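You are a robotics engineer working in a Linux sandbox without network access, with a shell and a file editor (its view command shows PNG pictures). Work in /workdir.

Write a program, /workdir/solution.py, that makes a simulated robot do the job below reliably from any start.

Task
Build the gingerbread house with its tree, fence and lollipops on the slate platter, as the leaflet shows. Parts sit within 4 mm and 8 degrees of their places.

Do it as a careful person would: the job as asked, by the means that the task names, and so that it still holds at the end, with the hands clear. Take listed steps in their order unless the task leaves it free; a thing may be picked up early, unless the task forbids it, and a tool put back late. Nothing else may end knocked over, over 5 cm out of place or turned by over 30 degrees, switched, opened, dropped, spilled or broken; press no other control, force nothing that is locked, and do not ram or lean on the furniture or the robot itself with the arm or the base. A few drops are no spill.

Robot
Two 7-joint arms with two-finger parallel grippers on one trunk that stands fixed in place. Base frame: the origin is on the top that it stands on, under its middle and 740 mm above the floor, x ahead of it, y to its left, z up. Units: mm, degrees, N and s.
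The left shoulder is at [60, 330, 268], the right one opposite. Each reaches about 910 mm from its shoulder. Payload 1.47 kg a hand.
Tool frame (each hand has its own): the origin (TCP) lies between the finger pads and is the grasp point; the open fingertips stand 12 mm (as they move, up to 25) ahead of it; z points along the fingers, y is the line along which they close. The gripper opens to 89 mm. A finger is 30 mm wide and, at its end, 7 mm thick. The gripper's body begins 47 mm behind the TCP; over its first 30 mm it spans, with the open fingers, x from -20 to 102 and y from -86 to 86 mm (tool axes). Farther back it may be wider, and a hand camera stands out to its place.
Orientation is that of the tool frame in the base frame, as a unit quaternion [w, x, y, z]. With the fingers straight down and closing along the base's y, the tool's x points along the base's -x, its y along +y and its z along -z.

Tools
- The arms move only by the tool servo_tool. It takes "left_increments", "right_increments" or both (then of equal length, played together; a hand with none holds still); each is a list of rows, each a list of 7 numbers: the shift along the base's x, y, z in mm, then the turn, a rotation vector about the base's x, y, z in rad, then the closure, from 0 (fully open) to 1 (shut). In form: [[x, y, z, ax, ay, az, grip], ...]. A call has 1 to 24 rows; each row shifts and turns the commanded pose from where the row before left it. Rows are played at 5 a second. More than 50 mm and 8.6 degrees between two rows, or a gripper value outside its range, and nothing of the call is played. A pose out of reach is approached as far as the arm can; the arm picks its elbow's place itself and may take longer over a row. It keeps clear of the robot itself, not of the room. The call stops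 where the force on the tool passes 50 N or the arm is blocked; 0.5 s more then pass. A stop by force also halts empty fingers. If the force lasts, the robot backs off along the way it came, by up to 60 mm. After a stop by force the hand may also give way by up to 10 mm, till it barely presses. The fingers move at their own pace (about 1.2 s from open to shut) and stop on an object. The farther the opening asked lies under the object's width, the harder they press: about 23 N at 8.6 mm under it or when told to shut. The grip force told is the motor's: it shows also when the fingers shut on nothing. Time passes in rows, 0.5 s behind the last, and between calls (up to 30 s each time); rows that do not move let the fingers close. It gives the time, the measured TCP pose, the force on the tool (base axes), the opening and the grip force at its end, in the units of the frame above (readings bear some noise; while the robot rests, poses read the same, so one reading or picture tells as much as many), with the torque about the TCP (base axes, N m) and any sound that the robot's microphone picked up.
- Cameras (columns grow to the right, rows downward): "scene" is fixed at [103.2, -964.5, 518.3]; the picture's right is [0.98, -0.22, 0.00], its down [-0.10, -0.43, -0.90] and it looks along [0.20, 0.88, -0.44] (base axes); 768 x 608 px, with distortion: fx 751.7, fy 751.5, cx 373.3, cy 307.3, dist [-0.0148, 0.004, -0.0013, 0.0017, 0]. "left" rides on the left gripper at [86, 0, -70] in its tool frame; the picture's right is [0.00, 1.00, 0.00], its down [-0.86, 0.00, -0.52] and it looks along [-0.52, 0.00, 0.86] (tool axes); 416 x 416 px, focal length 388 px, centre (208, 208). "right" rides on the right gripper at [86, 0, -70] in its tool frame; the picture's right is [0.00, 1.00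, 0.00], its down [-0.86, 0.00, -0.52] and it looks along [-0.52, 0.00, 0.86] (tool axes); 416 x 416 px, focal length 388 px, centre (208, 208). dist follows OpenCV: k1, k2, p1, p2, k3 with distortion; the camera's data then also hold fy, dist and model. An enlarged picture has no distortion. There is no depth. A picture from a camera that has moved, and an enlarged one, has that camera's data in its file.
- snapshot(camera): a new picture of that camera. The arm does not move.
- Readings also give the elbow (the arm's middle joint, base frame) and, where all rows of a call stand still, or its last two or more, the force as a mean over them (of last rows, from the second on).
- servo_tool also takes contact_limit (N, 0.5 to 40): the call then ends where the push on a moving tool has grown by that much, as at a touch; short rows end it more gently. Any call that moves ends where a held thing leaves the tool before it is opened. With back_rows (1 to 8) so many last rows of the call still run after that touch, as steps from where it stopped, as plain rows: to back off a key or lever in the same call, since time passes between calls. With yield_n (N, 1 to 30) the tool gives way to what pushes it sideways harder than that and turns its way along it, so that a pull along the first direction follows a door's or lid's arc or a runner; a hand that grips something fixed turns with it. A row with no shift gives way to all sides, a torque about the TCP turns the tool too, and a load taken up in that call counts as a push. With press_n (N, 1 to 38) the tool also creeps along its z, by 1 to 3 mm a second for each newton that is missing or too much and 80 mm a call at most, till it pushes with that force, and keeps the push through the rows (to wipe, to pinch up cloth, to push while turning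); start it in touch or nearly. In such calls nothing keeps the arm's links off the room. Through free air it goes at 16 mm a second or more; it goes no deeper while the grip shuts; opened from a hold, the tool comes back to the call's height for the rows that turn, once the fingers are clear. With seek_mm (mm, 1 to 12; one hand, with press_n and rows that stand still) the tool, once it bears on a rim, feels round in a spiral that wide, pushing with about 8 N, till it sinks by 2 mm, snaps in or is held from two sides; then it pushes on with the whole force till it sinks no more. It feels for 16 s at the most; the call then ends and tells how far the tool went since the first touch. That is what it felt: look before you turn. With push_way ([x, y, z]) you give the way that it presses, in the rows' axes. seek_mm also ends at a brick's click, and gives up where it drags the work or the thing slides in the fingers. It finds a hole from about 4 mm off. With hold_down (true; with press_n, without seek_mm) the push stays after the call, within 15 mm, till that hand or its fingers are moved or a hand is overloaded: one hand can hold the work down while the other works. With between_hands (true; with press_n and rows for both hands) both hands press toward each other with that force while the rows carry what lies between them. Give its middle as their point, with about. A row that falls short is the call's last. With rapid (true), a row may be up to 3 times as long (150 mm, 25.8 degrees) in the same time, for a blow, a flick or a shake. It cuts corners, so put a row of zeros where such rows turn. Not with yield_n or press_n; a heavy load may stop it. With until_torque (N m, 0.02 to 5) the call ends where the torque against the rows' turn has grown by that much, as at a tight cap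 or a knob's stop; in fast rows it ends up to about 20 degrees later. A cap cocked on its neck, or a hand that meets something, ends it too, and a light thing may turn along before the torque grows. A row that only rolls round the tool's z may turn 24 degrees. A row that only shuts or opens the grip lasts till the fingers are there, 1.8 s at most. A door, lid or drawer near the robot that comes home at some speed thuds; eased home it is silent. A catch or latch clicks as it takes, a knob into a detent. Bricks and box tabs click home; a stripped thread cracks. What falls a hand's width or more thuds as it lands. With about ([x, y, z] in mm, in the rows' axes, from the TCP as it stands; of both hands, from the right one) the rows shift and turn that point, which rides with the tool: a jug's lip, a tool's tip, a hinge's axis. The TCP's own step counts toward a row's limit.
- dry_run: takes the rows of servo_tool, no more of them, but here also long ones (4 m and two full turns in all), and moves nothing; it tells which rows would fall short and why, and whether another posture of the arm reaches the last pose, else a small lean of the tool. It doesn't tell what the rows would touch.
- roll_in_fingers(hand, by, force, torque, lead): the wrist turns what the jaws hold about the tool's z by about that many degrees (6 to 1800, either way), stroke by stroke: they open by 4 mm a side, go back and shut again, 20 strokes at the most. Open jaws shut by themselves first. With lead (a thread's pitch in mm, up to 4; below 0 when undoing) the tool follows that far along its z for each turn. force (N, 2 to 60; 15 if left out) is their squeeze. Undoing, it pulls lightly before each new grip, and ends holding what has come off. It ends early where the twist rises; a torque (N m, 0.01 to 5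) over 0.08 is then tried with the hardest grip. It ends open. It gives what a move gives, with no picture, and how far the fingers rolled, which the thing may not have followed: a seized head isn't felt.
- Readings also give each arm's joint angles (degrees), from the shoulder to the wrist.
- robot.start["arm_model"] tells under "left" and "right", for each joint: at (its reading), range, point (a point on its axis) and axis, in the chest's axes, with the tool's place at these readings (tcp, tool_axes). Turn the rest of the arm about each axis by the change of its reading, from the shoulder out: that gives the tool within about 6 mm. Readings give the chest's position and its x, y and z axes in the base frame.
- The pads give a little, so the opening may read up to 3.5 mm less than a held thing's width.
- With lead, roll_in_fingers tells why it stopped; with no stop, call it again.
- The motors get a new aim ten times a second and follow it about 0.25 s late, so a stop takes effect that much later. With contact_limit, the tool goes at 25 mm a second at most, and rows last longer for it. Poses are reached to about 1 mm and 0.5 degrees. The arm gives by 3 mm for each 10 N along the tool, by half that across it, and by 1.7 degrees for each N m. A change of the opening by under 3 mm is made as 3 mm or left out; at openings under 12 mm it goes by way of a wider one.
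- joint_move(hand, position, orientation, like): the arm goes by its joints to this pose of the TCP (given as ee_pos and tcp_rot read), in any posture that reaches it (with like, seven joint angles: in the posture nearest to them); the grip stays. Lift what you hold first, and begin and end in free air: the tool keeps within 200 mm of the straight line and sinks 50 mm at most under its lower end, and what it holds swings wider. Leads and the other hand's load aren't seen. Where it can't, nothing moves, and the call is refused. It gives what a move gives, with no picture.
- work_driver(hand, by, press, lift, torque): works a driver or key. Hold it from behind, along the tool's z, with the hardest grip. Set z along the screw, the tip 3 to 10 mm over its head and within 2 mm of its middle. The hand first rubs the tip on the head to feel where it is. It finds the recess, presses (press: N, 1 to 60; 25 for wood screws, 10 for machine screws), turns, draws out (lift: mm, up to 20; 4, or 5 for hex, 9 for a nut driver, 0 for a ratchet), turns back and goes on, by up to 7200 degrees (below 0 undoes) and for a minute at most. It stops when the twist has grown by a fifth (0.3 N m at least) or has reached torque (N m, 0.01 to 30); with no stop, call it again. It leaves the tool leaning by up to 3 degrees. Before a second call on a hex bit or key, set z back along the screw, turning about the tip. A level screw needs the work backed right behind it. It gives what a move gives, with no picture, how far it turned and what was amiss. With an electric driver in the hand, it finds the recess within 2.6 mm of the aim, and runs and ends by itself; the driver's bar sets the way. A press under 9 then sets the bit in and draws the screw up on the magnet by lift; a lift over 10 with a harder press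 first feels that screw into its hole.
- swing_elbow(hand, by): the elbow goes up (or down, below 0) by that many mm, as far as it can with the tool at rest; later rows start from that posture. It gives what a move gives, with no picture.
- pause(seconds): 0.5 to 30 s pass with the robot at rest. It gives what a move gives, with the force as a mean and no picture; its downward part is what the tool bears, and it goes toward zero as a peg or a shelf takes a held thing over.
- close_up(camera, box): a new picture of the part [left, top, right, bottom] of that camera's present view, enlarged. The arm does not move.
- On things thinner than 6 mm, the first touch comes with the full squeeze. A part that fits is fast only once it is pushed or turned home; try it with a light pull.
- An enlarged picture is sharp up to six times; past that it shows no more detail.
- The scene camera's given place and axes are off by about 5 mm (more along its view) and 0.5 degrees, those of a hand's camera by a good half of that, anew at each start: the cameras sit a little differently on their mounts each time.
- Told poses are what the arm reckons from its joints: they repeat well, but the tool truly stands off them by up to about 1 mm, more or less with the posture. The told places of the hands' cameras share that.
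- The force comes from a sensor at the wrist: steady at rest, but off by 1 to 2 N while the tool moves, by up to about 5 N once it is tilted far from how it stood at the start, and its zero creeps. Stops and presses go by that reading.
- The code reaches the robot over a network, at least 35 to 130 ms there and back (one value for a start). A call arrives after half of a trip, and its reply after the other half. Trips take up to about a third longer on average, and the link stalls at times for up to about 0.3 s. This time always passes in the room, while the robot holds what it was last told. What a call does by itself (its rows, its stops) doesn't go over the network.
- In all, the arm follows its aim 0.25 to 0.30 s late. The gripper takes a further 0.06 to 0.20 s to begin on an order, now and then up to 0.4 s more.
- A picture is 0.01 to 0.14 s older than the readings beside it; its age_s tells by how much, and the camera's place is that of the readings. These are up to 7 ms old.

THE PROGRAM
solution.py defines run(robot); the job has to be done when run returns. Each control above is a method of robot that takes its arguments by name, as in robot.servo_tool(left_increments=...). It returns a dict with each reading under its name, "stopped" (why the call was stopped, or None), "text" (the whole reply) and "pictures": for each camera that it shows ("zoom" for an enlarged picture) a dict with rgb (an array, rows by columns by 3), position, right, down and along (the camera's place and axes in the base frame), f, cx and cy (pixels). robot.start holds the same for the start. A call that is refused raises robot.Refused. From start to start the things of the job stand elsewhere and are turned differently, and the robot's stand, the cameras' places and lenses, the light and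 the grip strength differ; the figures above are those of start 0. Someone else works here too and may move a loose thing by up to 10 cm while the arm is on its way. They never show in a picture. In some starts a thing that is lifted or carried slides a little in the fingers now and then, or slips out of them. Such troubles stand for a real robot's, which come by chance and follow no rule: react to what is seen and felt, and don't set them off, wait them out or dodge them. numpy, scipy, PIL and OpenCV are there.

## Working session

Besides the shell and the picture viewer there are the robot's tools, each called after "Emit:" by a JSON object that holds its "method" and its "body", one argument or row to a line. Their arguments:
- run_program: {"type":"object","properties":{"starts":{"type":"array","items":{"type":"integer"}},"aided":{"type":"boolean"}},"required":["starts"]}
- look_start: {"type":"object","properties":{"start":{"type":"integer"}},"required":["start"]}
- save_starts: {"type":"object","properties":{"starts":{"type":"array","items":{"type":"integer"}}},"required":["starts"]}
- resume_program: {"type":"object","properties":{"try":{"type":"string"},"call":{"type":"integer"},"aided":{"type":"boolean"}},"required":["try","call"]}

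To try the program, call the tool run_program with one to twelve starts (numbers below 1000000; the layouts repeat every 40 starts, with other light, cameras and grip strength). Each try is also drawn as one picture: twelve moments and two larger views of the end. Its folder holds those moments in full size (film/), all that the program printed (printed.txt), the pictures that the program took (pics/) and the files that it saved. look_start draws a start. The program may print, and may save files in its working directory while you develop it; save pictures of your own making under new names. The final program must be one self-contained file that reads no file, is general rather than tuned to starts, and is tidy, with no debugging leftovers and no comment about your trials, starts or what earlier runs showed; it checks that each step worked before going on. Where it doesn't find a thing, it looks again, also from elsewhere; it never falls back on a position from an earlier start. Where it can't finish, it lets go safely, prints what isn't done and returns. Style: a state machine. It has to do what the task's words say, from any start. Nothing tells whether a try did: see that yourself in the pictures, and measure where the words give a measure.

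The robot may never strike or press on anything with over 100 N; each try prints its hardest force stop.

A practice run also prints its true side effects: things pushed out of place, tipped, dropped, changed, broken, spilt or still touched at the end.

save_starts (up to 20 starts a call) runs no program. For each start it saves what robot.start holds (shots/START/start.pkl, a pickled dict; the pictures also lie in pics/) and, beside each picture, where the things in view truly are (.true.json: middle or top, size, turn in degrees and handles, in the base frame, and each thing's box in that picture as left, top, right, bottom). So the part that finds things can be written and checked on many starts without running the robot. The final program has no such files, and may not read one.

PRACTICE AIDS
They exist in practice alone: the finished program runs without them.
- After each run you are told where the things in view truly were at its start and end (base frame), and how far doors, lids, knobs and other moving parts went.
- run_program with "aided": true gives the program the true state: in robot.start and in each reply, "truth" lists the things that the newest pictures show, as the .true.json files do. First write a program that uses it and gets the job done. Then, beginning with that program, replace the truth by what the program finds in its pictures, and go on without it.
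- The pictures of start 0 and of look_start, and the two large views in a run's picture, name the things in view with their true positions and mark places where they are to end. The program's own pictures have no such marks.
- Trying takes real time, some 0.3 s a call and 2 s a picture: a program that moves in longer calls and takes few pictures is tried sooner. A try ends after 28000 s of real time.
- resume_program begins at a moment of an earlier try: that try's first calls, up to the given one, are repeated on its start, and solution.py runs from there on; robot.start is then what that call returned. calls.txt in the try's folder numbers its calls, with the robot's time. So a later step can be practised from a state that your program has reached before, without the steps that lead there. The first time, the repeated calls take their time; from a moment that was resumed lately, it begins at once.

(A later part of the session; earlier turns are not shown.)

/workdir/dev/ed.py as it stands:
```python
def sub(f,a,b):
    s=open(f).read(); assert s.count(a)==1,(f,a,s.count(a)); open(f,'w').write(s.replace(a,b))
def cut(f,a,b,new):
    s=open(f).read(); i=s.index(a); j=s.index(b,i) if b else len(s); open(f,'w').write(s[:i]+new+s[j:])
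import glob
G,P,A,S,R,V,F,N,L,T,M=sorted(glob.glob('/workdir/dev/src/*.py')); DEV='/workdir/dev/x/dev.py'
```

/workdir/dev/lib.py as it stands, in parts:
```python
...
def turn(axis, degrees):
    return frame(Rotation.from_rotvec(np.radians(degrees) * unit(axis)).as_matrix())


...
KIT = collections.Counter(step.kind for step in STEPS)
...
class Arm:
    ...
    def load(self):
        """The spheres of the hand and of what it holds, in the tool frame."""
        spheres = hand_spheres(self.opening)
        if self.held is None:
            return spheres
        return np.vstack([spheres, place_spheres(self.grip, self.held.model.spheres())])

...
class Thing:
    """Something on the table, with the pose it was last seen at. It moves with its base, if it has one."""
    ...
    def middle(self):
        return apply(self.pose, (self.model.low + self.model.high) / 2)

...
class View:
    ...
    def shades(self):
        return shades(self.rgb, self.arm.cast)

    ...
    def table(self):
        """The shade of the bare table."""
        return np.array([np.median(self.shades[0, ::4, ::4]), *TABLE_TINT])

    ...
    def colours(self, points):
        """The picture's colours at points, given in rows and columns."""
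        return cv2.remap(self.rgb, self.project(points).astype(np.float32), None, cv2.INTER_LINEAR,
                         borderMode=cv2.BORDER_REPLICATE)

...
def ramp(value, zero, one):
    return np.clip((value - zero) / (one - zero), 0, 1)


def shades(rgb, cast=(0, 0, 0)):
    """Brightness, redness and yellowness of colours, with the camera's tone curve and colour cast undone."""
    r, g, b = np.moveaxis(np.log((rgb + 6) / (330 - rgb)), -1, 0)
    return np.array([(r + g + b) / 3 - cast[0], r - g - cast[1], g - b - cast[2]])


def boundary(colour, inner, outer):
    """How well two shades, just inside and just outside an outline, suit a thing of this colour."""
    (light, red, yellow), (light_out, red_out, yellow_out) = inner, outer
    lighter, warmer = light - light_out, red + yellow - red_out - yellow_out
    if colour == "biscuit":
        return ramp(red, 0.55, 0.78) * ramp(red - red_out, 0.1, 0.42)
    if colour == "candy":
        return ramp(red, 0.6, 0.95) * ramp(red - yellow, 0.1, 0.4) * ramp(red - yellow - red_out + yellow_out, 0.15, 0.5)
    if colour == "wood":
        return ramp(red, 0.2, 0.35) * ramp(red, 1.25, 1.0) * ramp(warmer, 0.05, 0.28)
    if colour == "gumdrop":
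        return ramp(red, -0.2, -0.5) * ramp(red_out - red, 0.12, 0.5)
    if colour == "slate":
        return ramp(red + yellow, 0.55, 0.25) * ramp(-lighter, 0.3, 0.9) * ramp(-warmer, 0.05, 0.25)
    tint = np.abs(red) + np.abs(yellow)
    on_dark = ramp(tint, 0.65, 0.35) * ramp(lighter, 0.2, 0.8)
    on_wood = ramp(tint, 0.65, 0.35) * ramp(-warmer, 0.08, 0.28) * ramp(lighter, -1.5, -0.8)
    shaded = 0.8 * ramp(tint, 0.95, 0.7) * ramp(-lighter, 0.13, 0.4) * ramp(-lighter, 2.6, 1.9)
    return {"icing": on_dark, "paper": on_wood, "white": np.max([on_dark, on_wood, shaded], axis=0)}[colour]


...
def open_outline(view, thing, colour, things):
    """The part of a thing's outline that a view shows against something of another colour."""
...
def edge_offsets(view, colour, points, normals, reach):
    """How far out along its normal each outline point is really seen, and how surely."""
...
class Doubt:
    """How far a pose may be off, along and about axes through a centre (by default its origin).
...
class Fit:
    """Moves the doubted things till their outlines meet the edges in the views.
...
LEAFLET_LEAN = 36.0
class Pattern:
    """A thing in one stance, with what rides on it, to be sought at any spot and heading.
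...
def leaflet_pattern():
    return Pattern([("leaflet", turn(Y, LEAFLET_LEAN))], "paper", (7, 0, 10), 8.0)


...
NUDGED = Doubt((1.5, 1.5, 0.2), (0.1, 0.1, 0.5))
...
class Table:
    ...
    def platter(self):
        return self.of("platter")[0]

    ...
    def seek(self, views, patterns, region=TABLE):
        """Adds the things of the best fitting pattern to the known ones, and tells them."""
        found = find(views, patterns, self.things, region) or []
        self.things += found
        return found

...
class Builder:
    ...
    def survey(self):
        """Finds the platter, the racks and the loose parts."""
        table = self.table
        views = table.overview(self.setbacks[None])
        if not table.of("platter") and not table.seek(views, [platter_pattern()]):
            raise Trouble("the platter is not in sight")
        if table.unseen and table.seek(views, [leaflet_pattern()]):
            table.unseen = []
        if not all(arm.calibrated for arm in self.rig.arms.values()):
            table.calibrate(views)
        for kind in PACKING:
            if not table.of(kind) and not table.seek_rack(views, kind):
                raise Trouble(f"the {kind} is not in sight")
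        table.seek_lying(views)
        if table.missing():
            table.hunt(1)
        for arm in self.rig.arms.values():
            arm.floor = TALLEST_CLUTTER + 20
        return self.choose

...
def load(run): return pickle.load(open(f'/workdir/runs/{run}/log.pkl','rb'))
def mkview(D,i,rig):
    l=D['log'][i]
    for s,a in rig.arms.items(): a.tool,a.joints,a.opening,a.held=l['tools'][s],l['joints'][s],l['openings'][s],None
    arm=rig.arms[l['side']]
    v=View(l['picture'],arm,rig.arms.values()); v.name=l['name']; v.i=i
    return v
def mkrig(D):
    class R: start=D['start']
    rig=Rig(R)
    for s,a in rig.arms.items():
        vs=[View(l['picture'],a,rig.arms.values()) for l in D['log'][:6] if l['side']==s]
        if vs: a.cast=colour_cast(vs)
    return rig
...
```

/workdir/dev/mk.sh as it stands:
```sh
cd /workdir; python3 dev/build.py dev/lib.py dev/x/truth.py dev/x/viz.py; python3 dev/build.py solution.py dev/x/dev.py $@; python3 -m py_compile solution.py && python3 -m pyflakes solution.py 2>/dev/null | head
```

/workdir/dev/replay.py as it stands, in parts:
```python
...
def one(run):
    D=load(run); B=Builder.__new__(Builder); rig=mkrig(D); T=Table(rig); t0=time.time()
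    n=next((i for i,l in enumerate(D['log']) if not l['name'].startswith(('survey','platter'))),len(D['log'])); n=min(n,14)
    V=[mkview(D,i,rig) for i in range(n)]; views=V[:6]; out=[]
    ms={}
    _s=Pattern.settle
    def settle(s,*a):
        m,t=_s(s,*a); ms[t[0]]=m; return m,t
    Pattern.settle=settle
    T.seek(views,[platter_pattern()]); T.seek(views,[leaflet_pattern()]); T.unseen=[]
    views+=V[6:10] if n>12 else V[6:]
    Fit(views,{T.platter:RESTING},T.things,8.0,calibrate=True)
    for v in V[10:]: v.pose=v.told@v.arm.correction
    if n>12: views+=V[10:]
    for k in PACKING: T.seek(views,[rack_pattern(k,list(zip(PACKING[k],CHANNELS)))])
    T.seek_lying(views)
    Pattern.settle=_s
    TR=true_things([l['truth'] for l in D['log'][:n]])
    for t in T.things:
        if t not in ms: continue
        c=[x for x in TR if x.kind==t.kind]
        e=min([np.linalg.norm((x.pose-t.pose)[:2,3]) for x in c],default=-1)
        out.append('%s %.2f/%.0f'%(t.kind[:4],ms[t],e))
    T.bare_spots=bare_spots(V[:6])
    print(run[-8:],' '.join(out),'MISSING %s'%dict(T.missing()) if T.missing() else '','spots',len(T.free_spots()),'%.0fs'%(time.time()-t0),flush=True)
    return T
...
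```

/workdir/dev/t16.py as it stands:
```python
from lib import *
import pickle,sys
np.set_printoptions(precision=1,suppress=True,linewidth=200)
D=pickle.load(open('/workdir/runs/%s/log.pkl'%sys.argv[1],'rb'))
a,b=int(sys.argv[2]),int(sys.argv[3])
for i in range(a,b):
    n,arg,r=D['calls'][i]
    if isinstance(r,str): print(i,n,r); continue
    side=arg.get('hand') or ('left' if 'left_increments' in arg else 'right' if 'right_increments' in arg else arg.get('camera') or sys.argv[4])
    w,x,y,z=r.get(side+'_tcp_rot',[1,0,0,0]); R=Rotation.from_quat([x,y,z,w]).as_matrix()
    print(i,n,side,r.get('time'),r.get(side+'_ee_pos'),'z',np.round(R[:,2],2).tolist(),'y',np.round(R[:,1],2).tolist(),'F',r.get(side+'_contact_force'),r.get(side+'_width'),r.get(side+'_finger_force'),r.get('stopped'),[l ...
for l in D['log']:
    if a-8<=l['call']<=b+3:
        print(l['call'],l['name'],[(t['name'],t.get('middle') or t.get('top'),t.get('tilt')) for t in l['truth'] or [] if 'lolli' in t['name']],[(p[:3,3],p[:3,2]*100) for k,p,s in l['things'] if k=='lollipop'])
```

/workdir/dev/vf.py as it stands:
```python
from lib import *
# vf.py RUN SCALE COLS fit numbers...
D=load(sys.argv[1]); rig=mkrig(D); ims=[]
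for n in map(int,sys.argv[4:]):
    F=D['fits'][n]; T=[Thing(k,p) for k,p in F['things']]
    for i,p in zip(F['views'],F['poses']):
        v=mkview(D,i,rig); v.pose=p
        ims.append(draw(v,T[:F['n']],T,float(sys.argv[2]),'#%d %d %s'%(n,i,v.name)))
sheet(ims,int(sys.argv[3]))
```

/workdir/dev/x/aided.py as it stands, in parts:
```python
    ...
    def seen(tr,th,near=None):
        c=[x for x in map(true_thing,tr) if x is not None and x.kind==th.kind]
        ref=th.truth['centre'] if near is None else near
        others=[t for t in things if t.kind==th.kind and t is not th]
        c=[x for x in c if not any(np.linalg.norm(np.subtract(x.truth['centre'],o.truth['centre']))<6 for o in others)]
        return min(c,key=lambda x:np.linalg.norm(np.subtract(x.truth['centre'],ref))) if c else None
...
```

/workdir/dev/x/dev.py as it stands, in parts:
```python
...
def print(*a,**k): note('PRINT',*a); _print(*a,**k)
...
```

View /workdir/dev/m1.png

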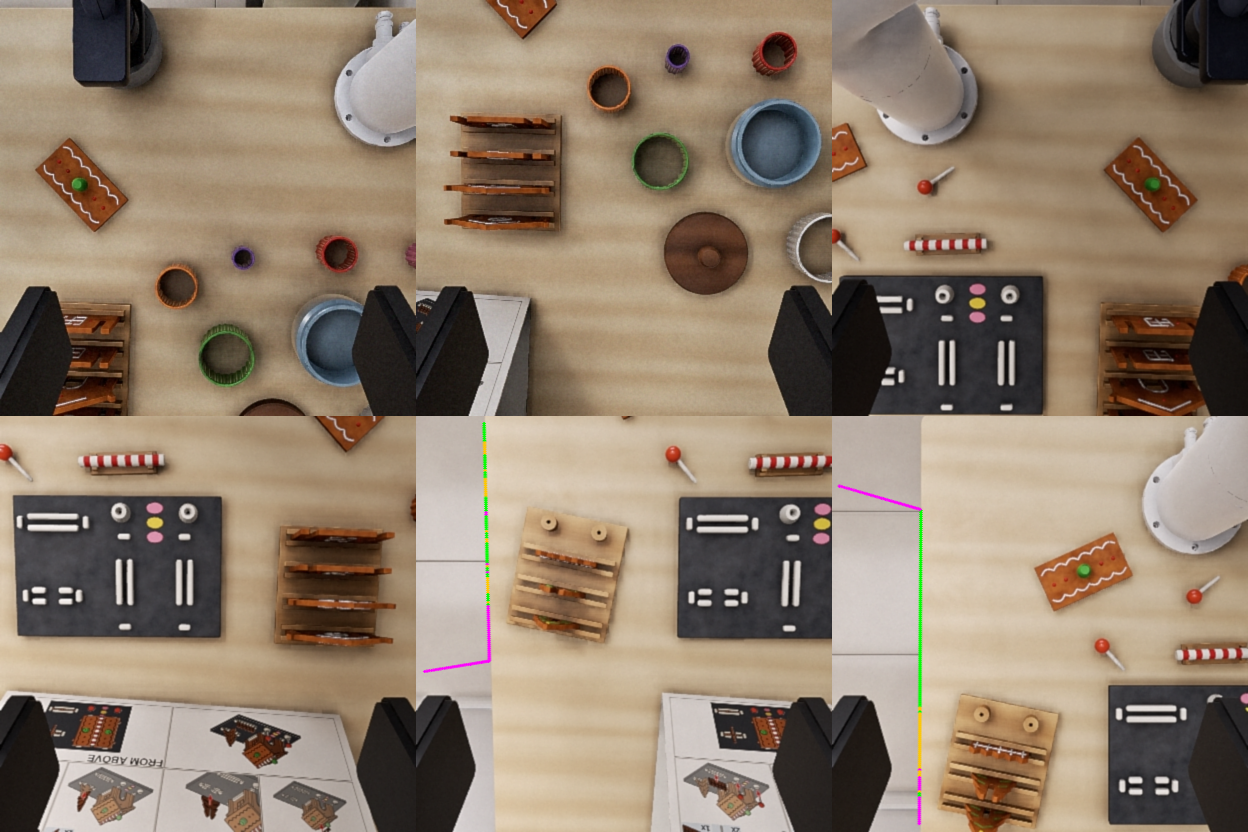

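```bash
cd /workdir/dev; cat > e7.py <<'E'
from ed import *
sub(N,'''    return Pattern([("leaflet", turn(Y, LEAFLET_LEAN))], "paper", (7, 0, 10), 8.0)''','''    """The leaflet, facing the robot to within 40 degrees."""
    return Pattern([("leaflet", turn(Z, -40) @ turn(Y, LEAFLET_LEAN))], "paper", (5, -4, 10), 8.0, circle=80)''')
sub(M,'''        if table.unseen and table.seek(views, [leaflet_pattern()]):
''','''        behind = table.platter.middle[:2] + [(80, -230), (280, 230)]
        if table.unseen and table.seek(views, [leaflet_pattern()], behind):
''')
sub('replay.py',"T.seek(views,[leaflet_pattern()])","T.seek(views,[leaflet_pattern()],T.platter.middle[:2] + [(80, -230), (280, 230)])")
E
python3 e7.py; sh mk.sh; (OMP_NUM_THREADS=1 python3 replay.py 008_start{12,18,14} > r1.txt 2>&1 &) ; OMP_NUM_THREADS=1 python3 replay.py 032_start{22,2} 008_start8 > r2.txt 2>&1; sleep 5; cat r1.txt r2.txt
cat > refit.py <<'E'
from lib import *
# re-run the logged fits with the present colour rules: match before / now
import collections
for run in sys.argv[1:]:
    D=load(run); rig=mkrig(D); res=collections.defaultdict(list)
    for n,F in enumerate(D['fits']):
        if F['state'] in('fallen','survey') or 'match' not in F: continue
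        T=[Thing(k,p) for k,p in F['things']]; V=[mkview(D,i,rig) for i in F['views']]
        for s,a in rig.arms.items(): a.correction=D['log'][F['views'][0]]['corr'][s]
        doubts={t:(NUDGED if t.kind not in KIT else Doubt(1,0.01,colours=['candy']) if t.kind=='lollipop' and F['state'] not in('approach','search') else Doubt(1,1)) for t in T[:F['n']]}
        f=Fit(V,doubts,T,2.0)
        for t,m in zip(T,F['match']):
            if f.seen[t]>45: res[t.kind].append((m,f.match[t],n))
    print(run)
    for k,x in res.items():
        x=np.array(x); print('  %-13s'%k,len(x),'old',np.percentile(x[:,0],[0,10,50]),'new',np.percentile(x[:,1],[0,10,50]),[int(i) for i in x[x[:,1]<0.5,2]][:8])
E
(OMP_NUM_THREADS=1 python3 refit.py 032_start29 025_start10 > r1.txt 2>&1 &) ; OMP_NUM_THREADS=1 python3 refit.py 032_start22 032_start16 > r2.txt 2>&1; sleep 15; cat r1.txt r2.txt
```

```text
_start12 plat 0.97/1 leaf 0.66/2 wall 0.87/2 gard 0.85/1 roof 0.98/1 roof 0.98/1 cand 0.77/1 loll 0.97/1 loll 0.96/1  spots 5 26s
_start18 plat 0.97/1 leaf 0.75/2 wall 0.85/2 gard 0.84/2 roof 0.99/1 roof 0.97/1 cand 0.80/1 loll 0.98/2 loll 0.97/13  spots 5 28s
_start14 plat 0.98/1 leaf 0.84/5 wall 0.83/2 gard 0.81/2 roof 0.95/1 roof 0.95/1 cand 0.77/1 loll 0.95/1 loll 0.84/1  spots 5 23s
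_start22 plat 0.97/1 leaf 0.70/3 wall 0.84/1 gard 0.85/3 roof 0.93/2 roof 0.91/0 cand 0.75/1 loll 0.97/2 loll 0.96/1  spots 5 37s
2_start2 plat 0.95/1 leaf 0.79/3 wall 0.85/1 gard 0.85/0 roof 0.97/1 roof 0.96/0 cand 0.79/1 loll 0.98/1 loll 0.98/1  spots 1 38s
8_start8 plat 0.93/1 leaf 0.80/3 wall 0.81/2 gard 0.85/0 roof 0.98/1 roof 0.93/1 cand 0.81/1 loll 0.98/0 loll 0.91/2  spots 1 29s
032_start29
  wall          13 old [0.41 0.43 0.66] new [0.52 0.58 0.77] []
  platter       94 old [0.35 0.43 0.57] new [0.72 0.77 0.82] []
  back gable    6 old [0.45 0.53 0.62] new [0.79 0.83 0.87] []
  door gable    8 old [0.34 0.42 0.63] new [0.57 0.59 0.85] []
  roof          11 old [0.7  0.72 0.76] new [0.66 0.67 0.81] []
  candy stick   5 old [0.74 0.76 0.8 ] new [0.77 0.78 0.81] []
  forked tree   5 old [0.44 0.53 0.7 ] new [0.65 0.69 0.8 ] []
  pointed tree  5 old [0.56 0.56 0.62] new [0.61 0.63 0.9 ] []
  fence         5 old [0.74 0.8  0.9 ] new [0.7  0.78 0.9 ] []
  lollipop      44 old [0.26 0.52 0.65] new [0.44 0.49 0.67] [72, 78, 79, 87, 124, 125]
  wall rack     12 old [0.82 0.85 0.86] new [0.77 0.78 0.87] []
  garden rack   9 old [0.64 0.66 0.73] new [0.62 0.63 0.66] []
025_start10
  wall          10 old [0.69 0.75 0.8 ] new [0.65 0.73 0.82] []
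  platter       32 old [0.82 0.84 0.9 ] new [0.82 0.83 0.89] []
  back gable    6 old [0.59 0.63 0.72] new [0.64 0.7  0.78] []
  door gable    6 old [0.71 0.71 0.73] new [0.74 0.74 0.81] []
  roof          6 old [0.72 0.74 0.82] new [0.73 0.74 0.82] []
  garden rack   10 old [0.89 0.89 0.91] new [0.87 0.88 0.91] []
  candy stick   2 old [0.47 0.47 0.48] new [0.5  0.51 0.51] []
032_start22
  wall          10 old [0.6  0.65 0.87] new [0.63 0.7  0.91] []
  platter       68 old [0.4  0.46 0.79] new [0.53 0.71 0.86] []
  back gable    6 old [0.66 0.66 0.7 ] new [0.72 0.78 0.9 ] []
  door gable    6 old [0.47 0.54 0.78] new [0.58 0.71 0.87] []
  roof          5 old [0.62 0.64 0.68] new [0.68 0.69 0.72] []
  wall rack     34 old [0.8  0.83 0.88] new [0.76 0.87 0.91] []
  garden rack   18 old [0.33 0.36 0.38] new [0.67 0.73 0.76] []
  forked tree   7 old [0.07 0.18 0.47] new [0.06 0.23 0.36] [103, 149, 194, 208, 226, 274, 292]
  lollipop      2 old [0.4  0.4  0.41] new [0.68 0.68 0.68] []
  fence         11 old [0.01 0.35 0.39] new [0.   0.73 0.75] [326]
Traceback (most recent call last):
  File "/workdir/dev/refit.py", line 9, in <module>
    for s,a in rig.arms.items(): a.correction=D['log'][F['views'][0]]['corr'][s]
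                                                       ~~~~~~~~~~^^^
IndexError: list index out of range
```

```bash
cd /workdir/dev; sed -i 's/ims.append(draw(v,T\[:F\[.n.\]\],T/ims.append(draw(v,T[:F["n"]],T/' vf.py; python3 vf.py 032_start29 1.2 4 72 78 124 87 && echo ok
```

```text
ok
```

View /workdir/dev/m1.png

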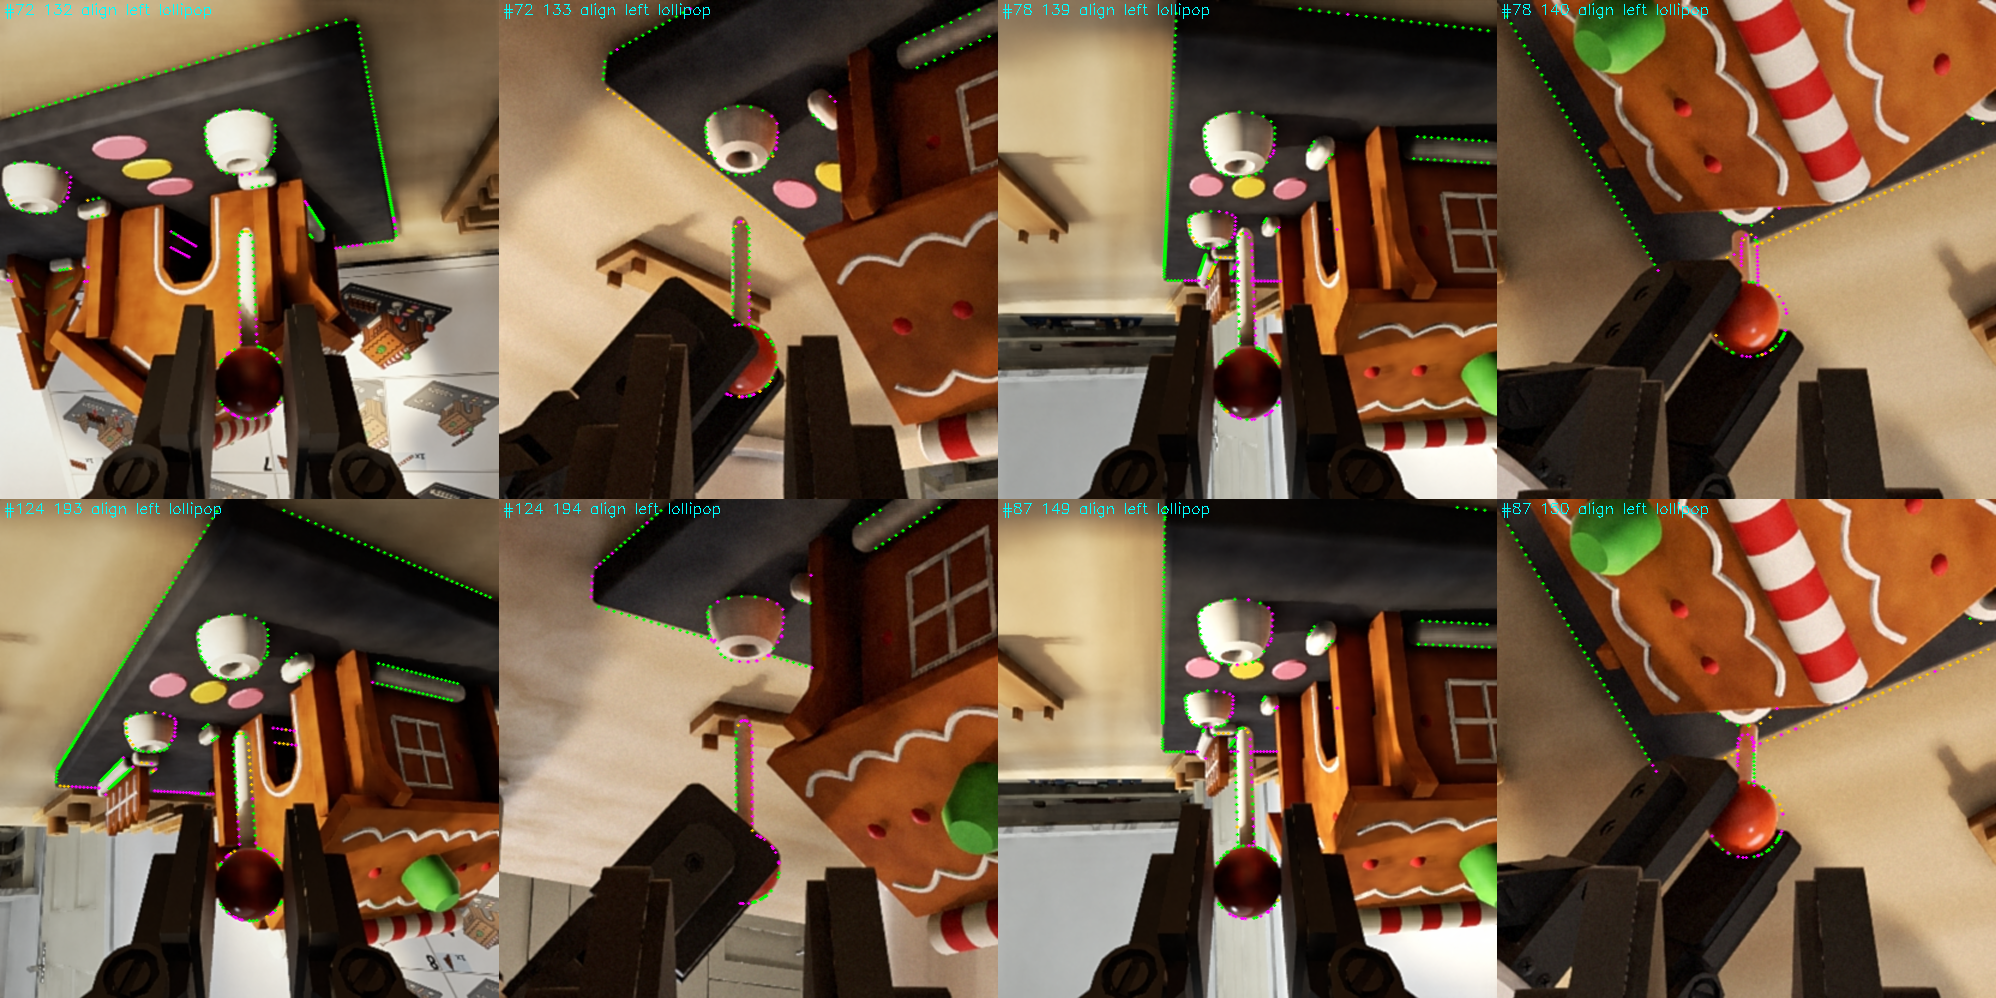

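```bash
cd /workdir/dev; cat > t27.py <<'E'
from lib import *
D=load('032_start29'); rig=mkrig(D)
for n in (72,78):
  F=D['fits'][n]; T=[Thing(k,p) for k,p in F['things']]
  for i,p in list(zip(F['views'],F['poses']))[:2]:
    v=mkview(D,i,rig); v.pose=p
    P,N=open_outline(v,T[1],'candy',T); o,s,px=edge_offsets(v,'candy',P,N,1.5)
    d=1.75*max(px/2,.15)
    I=shades(v.colours((P-d*N)[None])[0],v.arm.cast).T; O=shades(v.colours((P+d*N)[None])[0],v.arm.cast).T; I2=shades(v.colours((P-3*d*N)[None])[0],v.arm.cast).T
    print(i,len(P),(s>.2).mean(),px)
    for a,a2,b,ss,oo in list(zip(I,I2,O,s,o))[::2]:
        if ss<.2: print('  ',a,a2,b)
E
python3 t27.py
```

```text
132 39 0.5384615384615384 0.3375799495470642
   [-1.06  0.16  0.06] [-2.2   0.67  0.11] [0.8  0.01 0.07]
   [-1.38  0.34  0.07] [-2.01  0.67  0.12] [-0.91  0.27  0.13]
   [-1.45  0.38  0.16] [-2.26  0.64  0.16] [-0.79  0.53  0.34]
   [-1.71  0.71  0.7 ] [-2.75  1.07  0.92] [-1.55  0.81  0.87]
   [-1.38  0.19  0.07] [-2.28  0.69  0.13] [ 0.57 -0.    0.06]
   [-1.1   0.59  0.08] [-1.66  0.86  0.16] [-1.16  0.67  0.12]
   [-0.98  0.37  0.03] [-1.71  0.66  0.08] [-0.56  0.2   0.09]
   [-1.48  0.22  0.08] [-2.41  0.76  0.15] [ 0.42 -0.    0.05]
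   [-1.39  0.34  0.17] [-2.41  0.69  0.18] [-0.5   0.39  0.27]
133 37 0.6486486486486487 0.3209052860039993
   [-1.98  0.94  0.12] [-0.8   1.15  0.16] [-3.51  0.47  0.09]
   [-1.97  0.95  0.15] [-0.82  1.18  0.15] [-3.47  0.51  0.07]
   [-3.03  0.35  0.3 ] [-2.96  0.21  0.16] [-2.94  0.52  0.58]
   [-2.07  1.02  0.18] [-0.83  1.19  0.16] [-3.45  0.58 -0.06]
   [-3.33  1.19 -0.07] [-1.83  1.06  0.16] [-3.79  0.19 -0.17]
   [-3.05  0.44  0.33] [-2.88  0.19  0.14] [-2.84  0.64  0.53]
   [-1.97  0.91  0.14] [-0.95  1.14  0.18] [-3.46  0.73 -0.22]
   [-1.96  0.75  0.09] [-0.97  1.04  0.13] [-3.46  0.44 -0.03]
139 39 0.6410256410256411 0.3402576873034106
   [-0.22  0.05 -0.01] [-1.26  0.31  0.04] [-0.01 -0.08 -0.03]
   [-0.45  0.23  0.07] [-1.48  0.74  0.14] [ 0.4  -0.03  0.09]
   [-0.03  0.04  0.  ] [-1.2   0.36  0.03] [ 0.07 -0.07 -0.01]
   [ 0.5  -0.07 -0.03] [-2.02  0.09 -0.03] [ 0.42 -0.07 -0.03]
   [-0.01  0.02 -0.02] [-1.27  0.27  0.03] [ 0.43 -0.09 -0.05]
   [-0.41  0.21  0.07] [-1.38  0.67  0.11] [ 0.39 -0.04  0.1 ]
   [-1.    0.39  0.08] [-1.06  0.47  0.03] [0.18 0.05 0.09]
   [-0.94  0.33  0.08] [-1.07  0.45  0.05] [0.3  0.02 0.09]
   [ 0.24 -0.02 -0.03] [-1.32  0.23  0.03] [ 0.61 -0.11 -0.05]
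140 38 0.7631578947368421 0.3065770911308728
   [-0.01  0.13  0.37] [-0.06  0.15  0.35] [-0.01  0.12  0.37]
   [-3.1   0.65  0.  ] [-3.26  1.51 -0.03] [-3.3   0.79  0.04]
   [-0.09  0.15  0.36] [-0.07  0.15  0.36] [-0.15  0.15  0.38]
   [-0.74  0.1   0.22] [-0.84  0.1   0.26] [-1.09  0.09  0.23]
   [-3.49  1.07 -0.11] [-2.4   1.37  0.23] [-3.63  0.2  -0.05]
   [-3.22  1.3  -0.12] [-2.4   1.62  0.21] [-3.72  0.4  -0.16]
```

```bash
cd /workdir/dev; cat > e8.py <<'E'
from ed import *
sub(F,'''        return ramp(red, 0.6, 0.95) * ramp(red - yellow, 0.1, 0.4) * ramp(red - yellow - red_out + yellow_out, 0.15, 0.5)
''','''        return ramp(red - yellow, 0.15, 0.45) * ramp(yellow, -0.3, -0.1) * ramp(red - yellow - red_out + yellow_out, 0.1, 0.4)
''')
E
python3 e8.py; sh mk.sh; sed -i "s/ or 'match' not in F: continue/ or 'match' not in F or not F['views']: continue/" refit.py; (OMP_NUM_THREADS=1 python3 refit.py 032_start29 025_start10 032_start2 | grep "start\|lolli\|stick" > r1.txt 2>&1 &) ; OMP_NUM_THREADS=1 python3 refit.py 032_start16 025_start4 025_start1 019_start3 | grep "start\|lolli\|stick"> r2.txt 2>&1; sleep 15; cat r1.txt r2.txt; (OMP_NUM_THREADS=1 python3 replay.py 008_start{12,18} > r1.txt 2>&1 &) ; OMP_NUM_THREADS=1 python3 replay.py 032_start{22,2} > r2.txt 2>&1; sleep 5; cat r1.txt r2.txt
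```

```text
032_start29
  candy stick   5 old [0.74 0.76 0.8 ] new [0.78 0.8  0.83] []
  lollipop      44 old [0.26 0.52 0.65] new [0.6  0.66 0.76] []
025_start10
  candy stick   2 old [0.47 0.47 0.48] new [0.56 0.56 0.58] []
032_start2
  candy stick   5 old [0.75 0.77 0.8 ] new [0.75 0.78 0.82] []
  lollipop      10 old [0.   0.02 0.7 ] new [0.   0.02 0.79] [75, 79]
032_start16
  candy stick   5 old [0.73 0.73 0.77] new [0.77 0.78 0.79] []
  lollipop      10 old [0.   0.01 0.64] new [0.   0.03 0.78] [66, 71]
025_start4
  candy stick   6 old [0.77 0.78 0.79] new [0.78 0.79 0.83] []
  lollipop      206 old [0.06 0.6  0.73] new [0.06 0.68 0.78] [263]
025_start1
  candy stick   6 old [0.76 0.76 0.78] new [0.77 0.79 0.82] []
  lollipop      26 old [0.61 0.62 0.7 ] new [0.7  0.71 0.77] []
019_start3
  candy stick   5 old [0.73 0.75 0.79] new [0.75 0.78 0.84] []
  lollipop      27 old [0.51 0.54 0.81] new [0.68 0.76 0.89] []
_start12 plat 0.97/1 leaf 0.66/2 wall 0.87/2 gard 0.85/1 roof 0.98/1 roof 0.98/1 cand 0.79/1 loll 0.97/1 loll 0.96/1  spots 5 24s
_start18 plat 0.97/1 leaf 0.75/2 wall 0.85/2 gard 0.84/2 roof 0.99/1 roof 0.97/1 cand 0.82/1 loll 0.98/2 loll 0.97/13  spots 5 26s
_start22 plat 0.97/1 leaf 0.70/3 wall 0.84/1 gard 0.85/3 roof 0.93/2 roof 0.91/0 cand 0.78/1 loll 0.97/2 loll 0.96/1  spots 5 35s
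2_start2 plat 0.95/1 leaf 0.79/3 wall 0.85/1 gard 0.85/0 roof 0.97/1 roof 0.96/0 cand 0.82/1 loll 0.98/1 loll 0.98/1  spots 1 35s
```

```bash
cd /workdir; awk '/734 1217/{f=1} f' runs/032_start29/notes.txt | grep -v "wall ra\|garden  m\| P m[0-9./]* \[[^]]*\] $" | cut -c1-200 | head -40; cd dev; python3 t16.py 032_start29 730 736 right; python3 t16.py 032_start29 756 764 right
```

```text
 734 1217 PRINT left lollipop: the right arm fell short: None
 735 1217 REFUSED joint_move it found no way there; nothing moved
 736 1217 REFUSED joint_move it found no way there; nothing moved
 752 1255    fit#130 [199, 200, 201, 202] door ga m0.46/171 [ 0.1 -0.1  0.1] [ 0.3  0.1 -0.2] misfit 0.6 0.7
 752 1255    fit#131 [199, 200, 201, 202] lollipo m0.43/232 [-1.8 -0.7  0. ] [ 1.9 -5.2 -0. ] 
 752 1255 search  cpu 11
 752 1255 choose  cpu 20
 752 1255 == right lollipop right cost 4.7 width 19 RELAY
 758 1287    fit#132 [203] lollipo m0.74/95 [-0.5 -0.7 -0. ] [ 0.1 -0.1  0.4] 
 760 1291 pick open 28.9 squeeze 0.0 cpu 0
 760 1291 PRINT right lollipop: the fingers did not get to the part
 779 1333    fit#136 [204, 205, 206, 207] lollipo m0.26/62 [-0.6 -0.3 -0. ] [ 0.8 -1.7  0. ] misfit 1.2 1.9
 779 1333    fallen#137 lollipop None cpu 0
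 815 1398    fallen#141 lollipop None cpu 10
 815 1398 search  cpu 29
 816 1411 PRINT Not done: left lollipop, right lollipop.
730 servo_tool right 1213.3 [256.4, 25.9, 63.6] z [0.41, -0.52, -0.75] y [0.81, 0.58, 0.05] F [0.0, -0.1, 0.0] 18.2 2.5 None []
731 servo_tool right 1214.5 [255.0, 25.0, 63.9] z [0.42, -0.52, -0.75] y [0.81, 0.58, 0.05] F [0.3, 0.3, 0.0] 18.2 3.0 None []
732 servo_tool right 1215.4 [254.5, 23.9, 62.9] z [0.42, -0.52, -0.75] y [0.81, 0.58, 0.05] F [-0.4, -0.1, -0.7] 25.8 0.1 None []
733 servo_tool right 1217.0 [232.2, 51.3, 102.7] z [0.42, -0.51, -0.75] y [0.81, 0.58, 0.05] F [-0.5, -0.2, -0.5] 25.8 0.1 None []
734 joint_move it found no way there; nothing moved
735 joint_move it found no way there; nothing moved
723 align left lollipop [('orange lollipop', None, 1), ('orange lollipop', None, 80)] [(array([71.6, 10.5,  8.9]), array([39.2, 90.8, 15. ])), (array([269.1,  10.2,  73.7]), array([ -0.1,  -0.6, 100. ]))]
725 align left lollipop [('orange lollipop', None, 1), ('orange lollipop', None, 80)] [(array([71.6, 10.5,  8.9]), array([39.2, 90.8, 15. ])), (array([269.1,  10.2,  73.7]), array([ -0.1,  -0.6, 100. ]))]
728 insert left lollipop [('orange lollipop', None, 1), ('orange lollipop', None, 80)] [(array([71.6, 10.5,  8.9]), array([39.2, 90.8, 15. ])), (array([269.9,  10. ,  56.4]), array([ -0.2,   0.1, 100. ]))]
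730 insert left lollipop [('orange lollipop', None, 1), ('orange lollipop', None, 80)] [(array([71.6, 10.5,  8.9]), array([39.2, 90.8, 15. ])), (array([269.9,  10. ,  56.4]), array([ -0.2,   0.1, 100. ]))]
756 pause right 1287.1 [106.3, 30.3, 90.2] z [-0.44, -0.25, -0.86] y [0.5, -0.87, 0.0] F [-0.5, -0.4, -0.8] 28.9 0.0 None []
757 snapshot right None None z [0.0, 0.0, 1.0] y [0.0, 1.0, 0.0] F None None None None []
758 servo_tool right 1288.0 [98.7, 27.3, 77.1] z [-0.43, -0.25, -0.87] y [0.51, -0.86, -0.0] F [-0.3, -0.3, -0.8] 28.9 0.1 None []
759 servo_tool right 1290.7 [82.2, 15.5, 43.9] z [-0.42, -0.25, -0.87] y [0.5, -0.86, 0.0] F [-0.5, -0.4, -0.6] 28.9 0.0 None []
760 servo_tool right 1291.7 [82.2, 15.5, 43.9] z [-0.42, -0.25, -0.87] y [0.5, -0.86, 0.0] F [-0.4, -0.4, -0.4] 36.9 0.1 None []
761 servo_tool right 1294.3 [110.3, 33.2, 105.1] z [-0.42, -0.25, -0.87] y [0.5, -0.86, 0.0] F [-0.6, -0.4, -0.6] 36.9 0.0 None []
762 joint_move right 1296.3 [397.6, -188.5, 257.3] z [-0.25, 0.1, -0.96] y [0.21, -0.97, -0.15] F [-0.4, -0.1, -0.4] 36.9 0.0 None []
763 joint_move right 1298.8 [299.9, -519.8, 399.8] z [0.0, 0.0, -1.0] y [-0.17, -0.98, -0.0] F [-0.6, 0.0, -0.6] 36.9 0.1 None []
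749 search left lollipop [('orange lollipop', None, 4), ('orange lollipop', None, 80)] [(array([71.6, 10.5,  8.9]), array([39.2, 90.8, 15. ])), (array([269.2,  10. ,  54.2]), array([ -0.3,  -0.2, 100. ]))]
752 search left lollipop [('orange lollipop', None, 4), ('orange lollipop', None, 80)] [(array([71.6, 10.5,  8.9]), array([39.2, 90.8, 15. ])), (array([269.2,  10. ,  54.2]), array([ -0.3,  -0.2, 100. ]))]
758 approach right lollipop [('orange lollipop', None, 4), ('orange lollipop', None, 80)] [(array([71.7, 11. ,  8.9]), array([39.7, 90.8, 13.7])), (array([269.3,  11. ,  54.2]), array([ -0.3,  -0.2, 100. ]))]
767 search right lollipop [('orange lollipop', None, 4), ('orange lollipop', None, 80)] [(array([71.1, 10.4,  9. ]), array([39. , 91. , 13.9])), (array([269.3,  11. ,  54.2]), array([ -0.3,  -0.2, 100. ]))]
```

```bash
cd /workdir/dev; sed -n 60,169p src/04_scene.py; sed -n 110,206p src/03_arm.py; grep -l dry_run x/*.py *.py
```

```text
    return d - spheres[..., 3]


def hand_slack(tool, opening, things):
    """How much room the hand has beyond what it needs: little at the fingers, more behind."""
    d = room_gap(place_spheres(tool, hand_spheres(opening)), things)
    return d[:FINGER_SPHERES].min() - 0.3, d[FINGER_SPHERES:].min() - 4


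def arm_gap(arm, postures, load, things, others):
    """At each posture, how much room the links have, and the arm beyond what the robot keeps from itself."""
    body, hand = arm.spheres(postures, load)
    links = room_gap(body[:, 2:], things).min(1) - 10
    root = np.concatenate([np.tile(arm.column, (len(postures), 1, 1)), body[:, :4]], axis=1)
    own = np.minimum(sphere_gap(hand, root) - 26, sphere_gap(body[:, 10:], root) - 31)
    other = np.minimum(sphere_gap(hand, others) - 45, sphere_gap(body, others) - 45)
    return np.min([links, own, other], axis=0)


def plan_reach(arm, tools, opening, things, others):
    """The cost and first posture of a straight run through tool poses, or None."""
    stops = [tools[0]]
    for a, b in zip(tools, tools[1:]):
        count = int(np.ceil(max(gap(a, b)[0] / 25, gap(a, b)[1] / 10, 1)))
        stops += [blend(a, b, (i + 1) / count) for i in range(count)]
    fingers = body = 20.0
    for tool in stops[::-1]:
        slack = hand_slack(tool, opening, things)
        fingers, body = min(fingers, slack[0]), min(body, slack[1])
        if min(fingers, body) < 0:
            return None
    load = hand_spheres(opening)
    options = arm.postures(tools[-1])
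    options = options[np.argsort(arm.awkwardness(options))]
    options = options[arm.awkwardness(options) < 9][::4][:40]
    if not len(options):
        return None
    room = arm_gap(arm, options, load, things, others)
    costs = np.where(room < 0, np.inf, arm.reluctance(options) + 2 * np.maximum(1 - room / 20, 0))
    if not np.isfinite(costs.min()):
        return None
    chain = [options[np.argmin(costs)]]
    for tool in stops[-2::-1]:
        chain.append(arm.follow(chain[-1], tool))
        if chain[-1] is None:
            return None
    chain = np.array(chain)
    if arm_gap(arm, chain, load, things, others).min() < 0:
        return None
    return max(costs.min(), arm.reluctance(chain).max()) + 1.5 * (1 - body / 20), chain[-1]


def plan_route(arm, goal, things, others, detour=0):
    """Postures that lead clear of everything from where the arm is to the goal, or None.

    Each detour above 1 gives another, roundabout route.
    """
    start, load = arm.joints, arm.load()

    def gaps(postures):
        """The room from the things, from the robot itself and from the floor that the hand is to stay over."""
        hand = arm.spheres(postures, load)[1]
        rooms = [room_gap(hand, things).min(1), arm_gap(arm, postures, load, things, others) + 15,
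                 TRAVEL_MARGIN + 0.3 * (lowest(hand) - arm.floor)]
        return np.column_stack(rooms), hand[:, 0, :3]

    end_gaps, ends = gaps(np.array([start, goal]))

    def clear(a, b):
        """The margins may shrink toward the route's ends, to what there is."""
        least, tips = gaps(np.linspace(a, b, int(np.abs(b - a).max() / 2.5) + 2))
        allowed = end_gaps - 2 + 0.12 * np.linalg.norm(tips[:, None] - ends, axis=-1)[..., None]
        return (least >= np.minimum(allowed.min(1), TRAVEL_MARGIN)).all()

    def shortened(route):
        if detour > 1:
            return route[1:]
        kept, i = [], 0
        while i < len(route) - 1:
            i = next(j for j in range(len(route) - 1, i, -1) if j == i + 1 or clear(route[i], route[j]))
            kept.append(route[i])
        return kept

    if end_gaps[1, :2].min() < 0:
        return None
    if detour < 2 and clear(start, goal):
        return [goal]
    tools = [arm.tool_at(q) for q in (start, goal)]
    for height in min(tool[2, 3] for tool in tools) + np.array([25, 50, 75, 100, 135, 180, 240] * (detour < 2)):
        vias = [arm.follow(q, moved(tool, max(height - tool[2, 3], 0) * Z)) for q, tool in zip((start, goal), tools)]
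        if all(q is not None for q in vias) and clear(*vias) and clear(start, vias[0]) and clear(vias[1], goal):
            return shortened([start, *vias, goal])
    random = np.random.default_rng(detour)
    trees = [[[start]], [[goal]]]
    for _ in range(150):
        aim = start + (goal - start) * random.uniform() + random.normal(size=7) * (30, 20, 10, 25, 20, 25, 25)
        aim = np.clip(aim - (0, 12, 0, 0, 0, -10, 0), arm.limits[:, 0] + 10, arm.limits[:, 1] - 10)
        aim[3] = max(aim[3], 45)
        grown = []
        for tree in trees:
            branch = min(tree, key=lambda b: np.linalg.norm((b[-1] - aim)[:6]))
            for share in (1.0, 0.4):
                step = branch[-1] + share * (aim - branch[-1])
                if clear(branch[-1], step):
                    tree.append(branch + [step])
                    grown += [tree[-1]] * (share == 1.0)
                    break
        if len(grown) == 2:
            return shortened(grown[0] + grown[1][-2::-1])
    return None
        return self.links(posture[None])[6][0] @ self.rest

    def spheres(self, postures, hand):
        """The links' spheres and the given spheres of the tool frame, at each posture."""
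        links = self.links(postures)
        body = np.stack([links[i] @ np.append(p, 1) for i, p, _ in self.body], axis=1)
        body[..., 3] = [r for _, _, r in self.body]
        tools = links[6] @ self.rest
        centres = hand[:, :3] @ tools[:, :3, :3].transpose(0, 2, 1) + tools[:, None, :3, 3]
        radii = np.broadcast_to(hand[:, 3:], (len(postures), len(hand), 1))
        return body, np.concatenate([centres, radii], axis=-1)

    def load(self):
        """The spheres of the hand and of what it holds, in the tool frame."""
        spheres = hand_spheres(self.opening)
        if self.held is None:
            return spheres
        return np.vstack([spheres, place_spheres(self.grip, self.held.model.spheres())])

    def volume(self, load=np.zeros((0, 4)), posture=None):
        """The spheres of the whole arm, with the given ones of the tool frame."""
        body, hand = self.spheres((self.joints if posture is None else posture)[None], load)
        return np.vstack([self.column, body[0], hand[0]])

    def astray(self, posture):
        """How far any part of the arm is from where it would be in a posture."""
        now, then = (self.volume(hand_spheres(FULL_OPENING), q) for q in (self.joints, posture))
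        return np.linalg.norm(now - then, axis=1).max()

    def postures(self, tool):
        """All postures that reach a tool pose, for last-joint angles a degree apart."""
        a, s, w0, e0 = self.axes, self.shoulder, self.points[4], self.points[3]
        last = np.arange(self.limits[6, 0] + 5, self.limits[6, 1] - 4)
        whole = tool @ inverse(self.rest)
        wrist_turn = whole[:3, :3] @ spin(a[6], -np.radians(last - self.zero[6]))
        reach = wrist_turn @ (w0 - self.points[6]) + apply(whole, self.points[6]) - s
        upper, fore = s - e0, w0 - e0
        cosine = (dot(upper, upper) + dot(fore, fore) - dot(reach, reach)) \
            / (2 * np.linalg.norm(upper) * np.linalg.norm(fore))
        inner = angle_about(a[3], upper, fore)
        bend = np.sign(inner) * np.arccos(np.clip(cosine, -1, 1)) - inner
        elbow_turn = spin(a[3], bend)
        u0, f0 = unit(elbow_turn @ fore - upper), elbow_turn @ a[4]
        u, sixth = unit(reach), wrist_turn @ a[5]
        cone = dot(u0, f0)[:, None]
        across = sixth - dot(sixth, u)[:, None] * u
        share = -cone * dot(sixth, u)[:, None] / np.maximum(np.linalg.norm(across, axis=1, keepdims=True), 1e-9)
        remainder = 1 - cone ** 2 - share ** 2
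        possible = (np.abs(cosine) < 0.96) & (remainder[:, 0] > 0)

        def basis(first, second):
            third = unit(np.cross(first, second))
            return np.stack([first, np.cross(third, first), third], axis=-1)

        found = []
        for side, flip in itertools.product((-1, 1), repeat=2):
            f = cone * u + share * unit(across) + side * np.sqrt(np.abs(remainder)) * np.cross(u, unit(across))
            arm_turn = basis(u, f) @ basis(u0, f0).transpose(0, 2, 1)
            third = arm_turn @ a[2]
            second = flip * unit(np.cross(a[0], third))
            first = angle_about(a[0], a[1], second)
            change = [first, angle_about(second, spin(a[0], first) @ a[2], third),
                      angle_about(third, second, arm_turn @ a[1]), bend,
                      angle_about(f, arm_turn @ elbow_turn @ a[5], sixth),
                      angle_about(sixth, f, wrist_turn @ a[6]) - angle_about(a[5], a[4], a[6])]
            q = np.column_stack([np.degrees(change).T + self.zero[:6], last])
            middle = self.limits.mean(1)
            found.append(((q - middle + 180) % 360 - 180 + middle)[possible])
        q = np.vstack(found)
        return q[((q > self.limits[:, 0] + 3) & (q < self.limits[:, 1] - 3)).all(1)]

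    def follow(self, posture, tool):
        """The posture that the arm comes to from this one at a nearby tool pose, or None."""
        for _ in range(12):
            links = np.array(self.links(posture[None]))[:, 0]
            now = links[6] @ self.rest
            error = np.concatenate([(tool - now)[:3, 3] / 300, rotation_vector(now, tool)])
            if np.abs(error).max() < 1e-3:
                return posture if (np.abs(posture - self.limits.mean(1)) < np.ptp(self.limits, axis=1) / 2 - 2).all() else None
            axes = dot(links[:, :3, :3], self.axes[:, None])
            points = dot(links[:, :3, :3], self.points[:, None]) + links[:, :3, 3]
            effect = np.hstack([np.cross(axes, now[:3, 3] - points) / 300, axes])
            step = effect @ np.linalg.solve(effect.T @ effect + 2e-3 * np.eye(6), error)
            posture = posture + np.degrees(step) * min(1, 0.3 / np.abs(step).max())
        return None

    def awkwardness(self, q):
        """Small for an arm with its elbow up and its joints well within their ranges."""
        spare = np.minimum(q - self.limits[:, 0], self.limits[:, 1] - q)
        spare[:, 3] = np.minimum(2 * spare[:, 3], q[:, 3] - 35)
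        return ((np.maximum(25 - spare, 0) / 15) ** 2).sum(1) + (q[:, 2] / 70) ** 2 + (q[:, 4] / 110) ** 2 \
            + (q[:, 1] * np.sin(np.radians(q[:, 2])) / 35) ** 2

    def reluctance(self, q):
        """The cost of postures: their awkwardness, and more near those that led to trouble."""
        return self.awkwardness(q) + sum(4.0 * (np.abs(q - posture).max(1) < 12) for posture in self.shunned)

x/exp4.py
x/exp6.py
```

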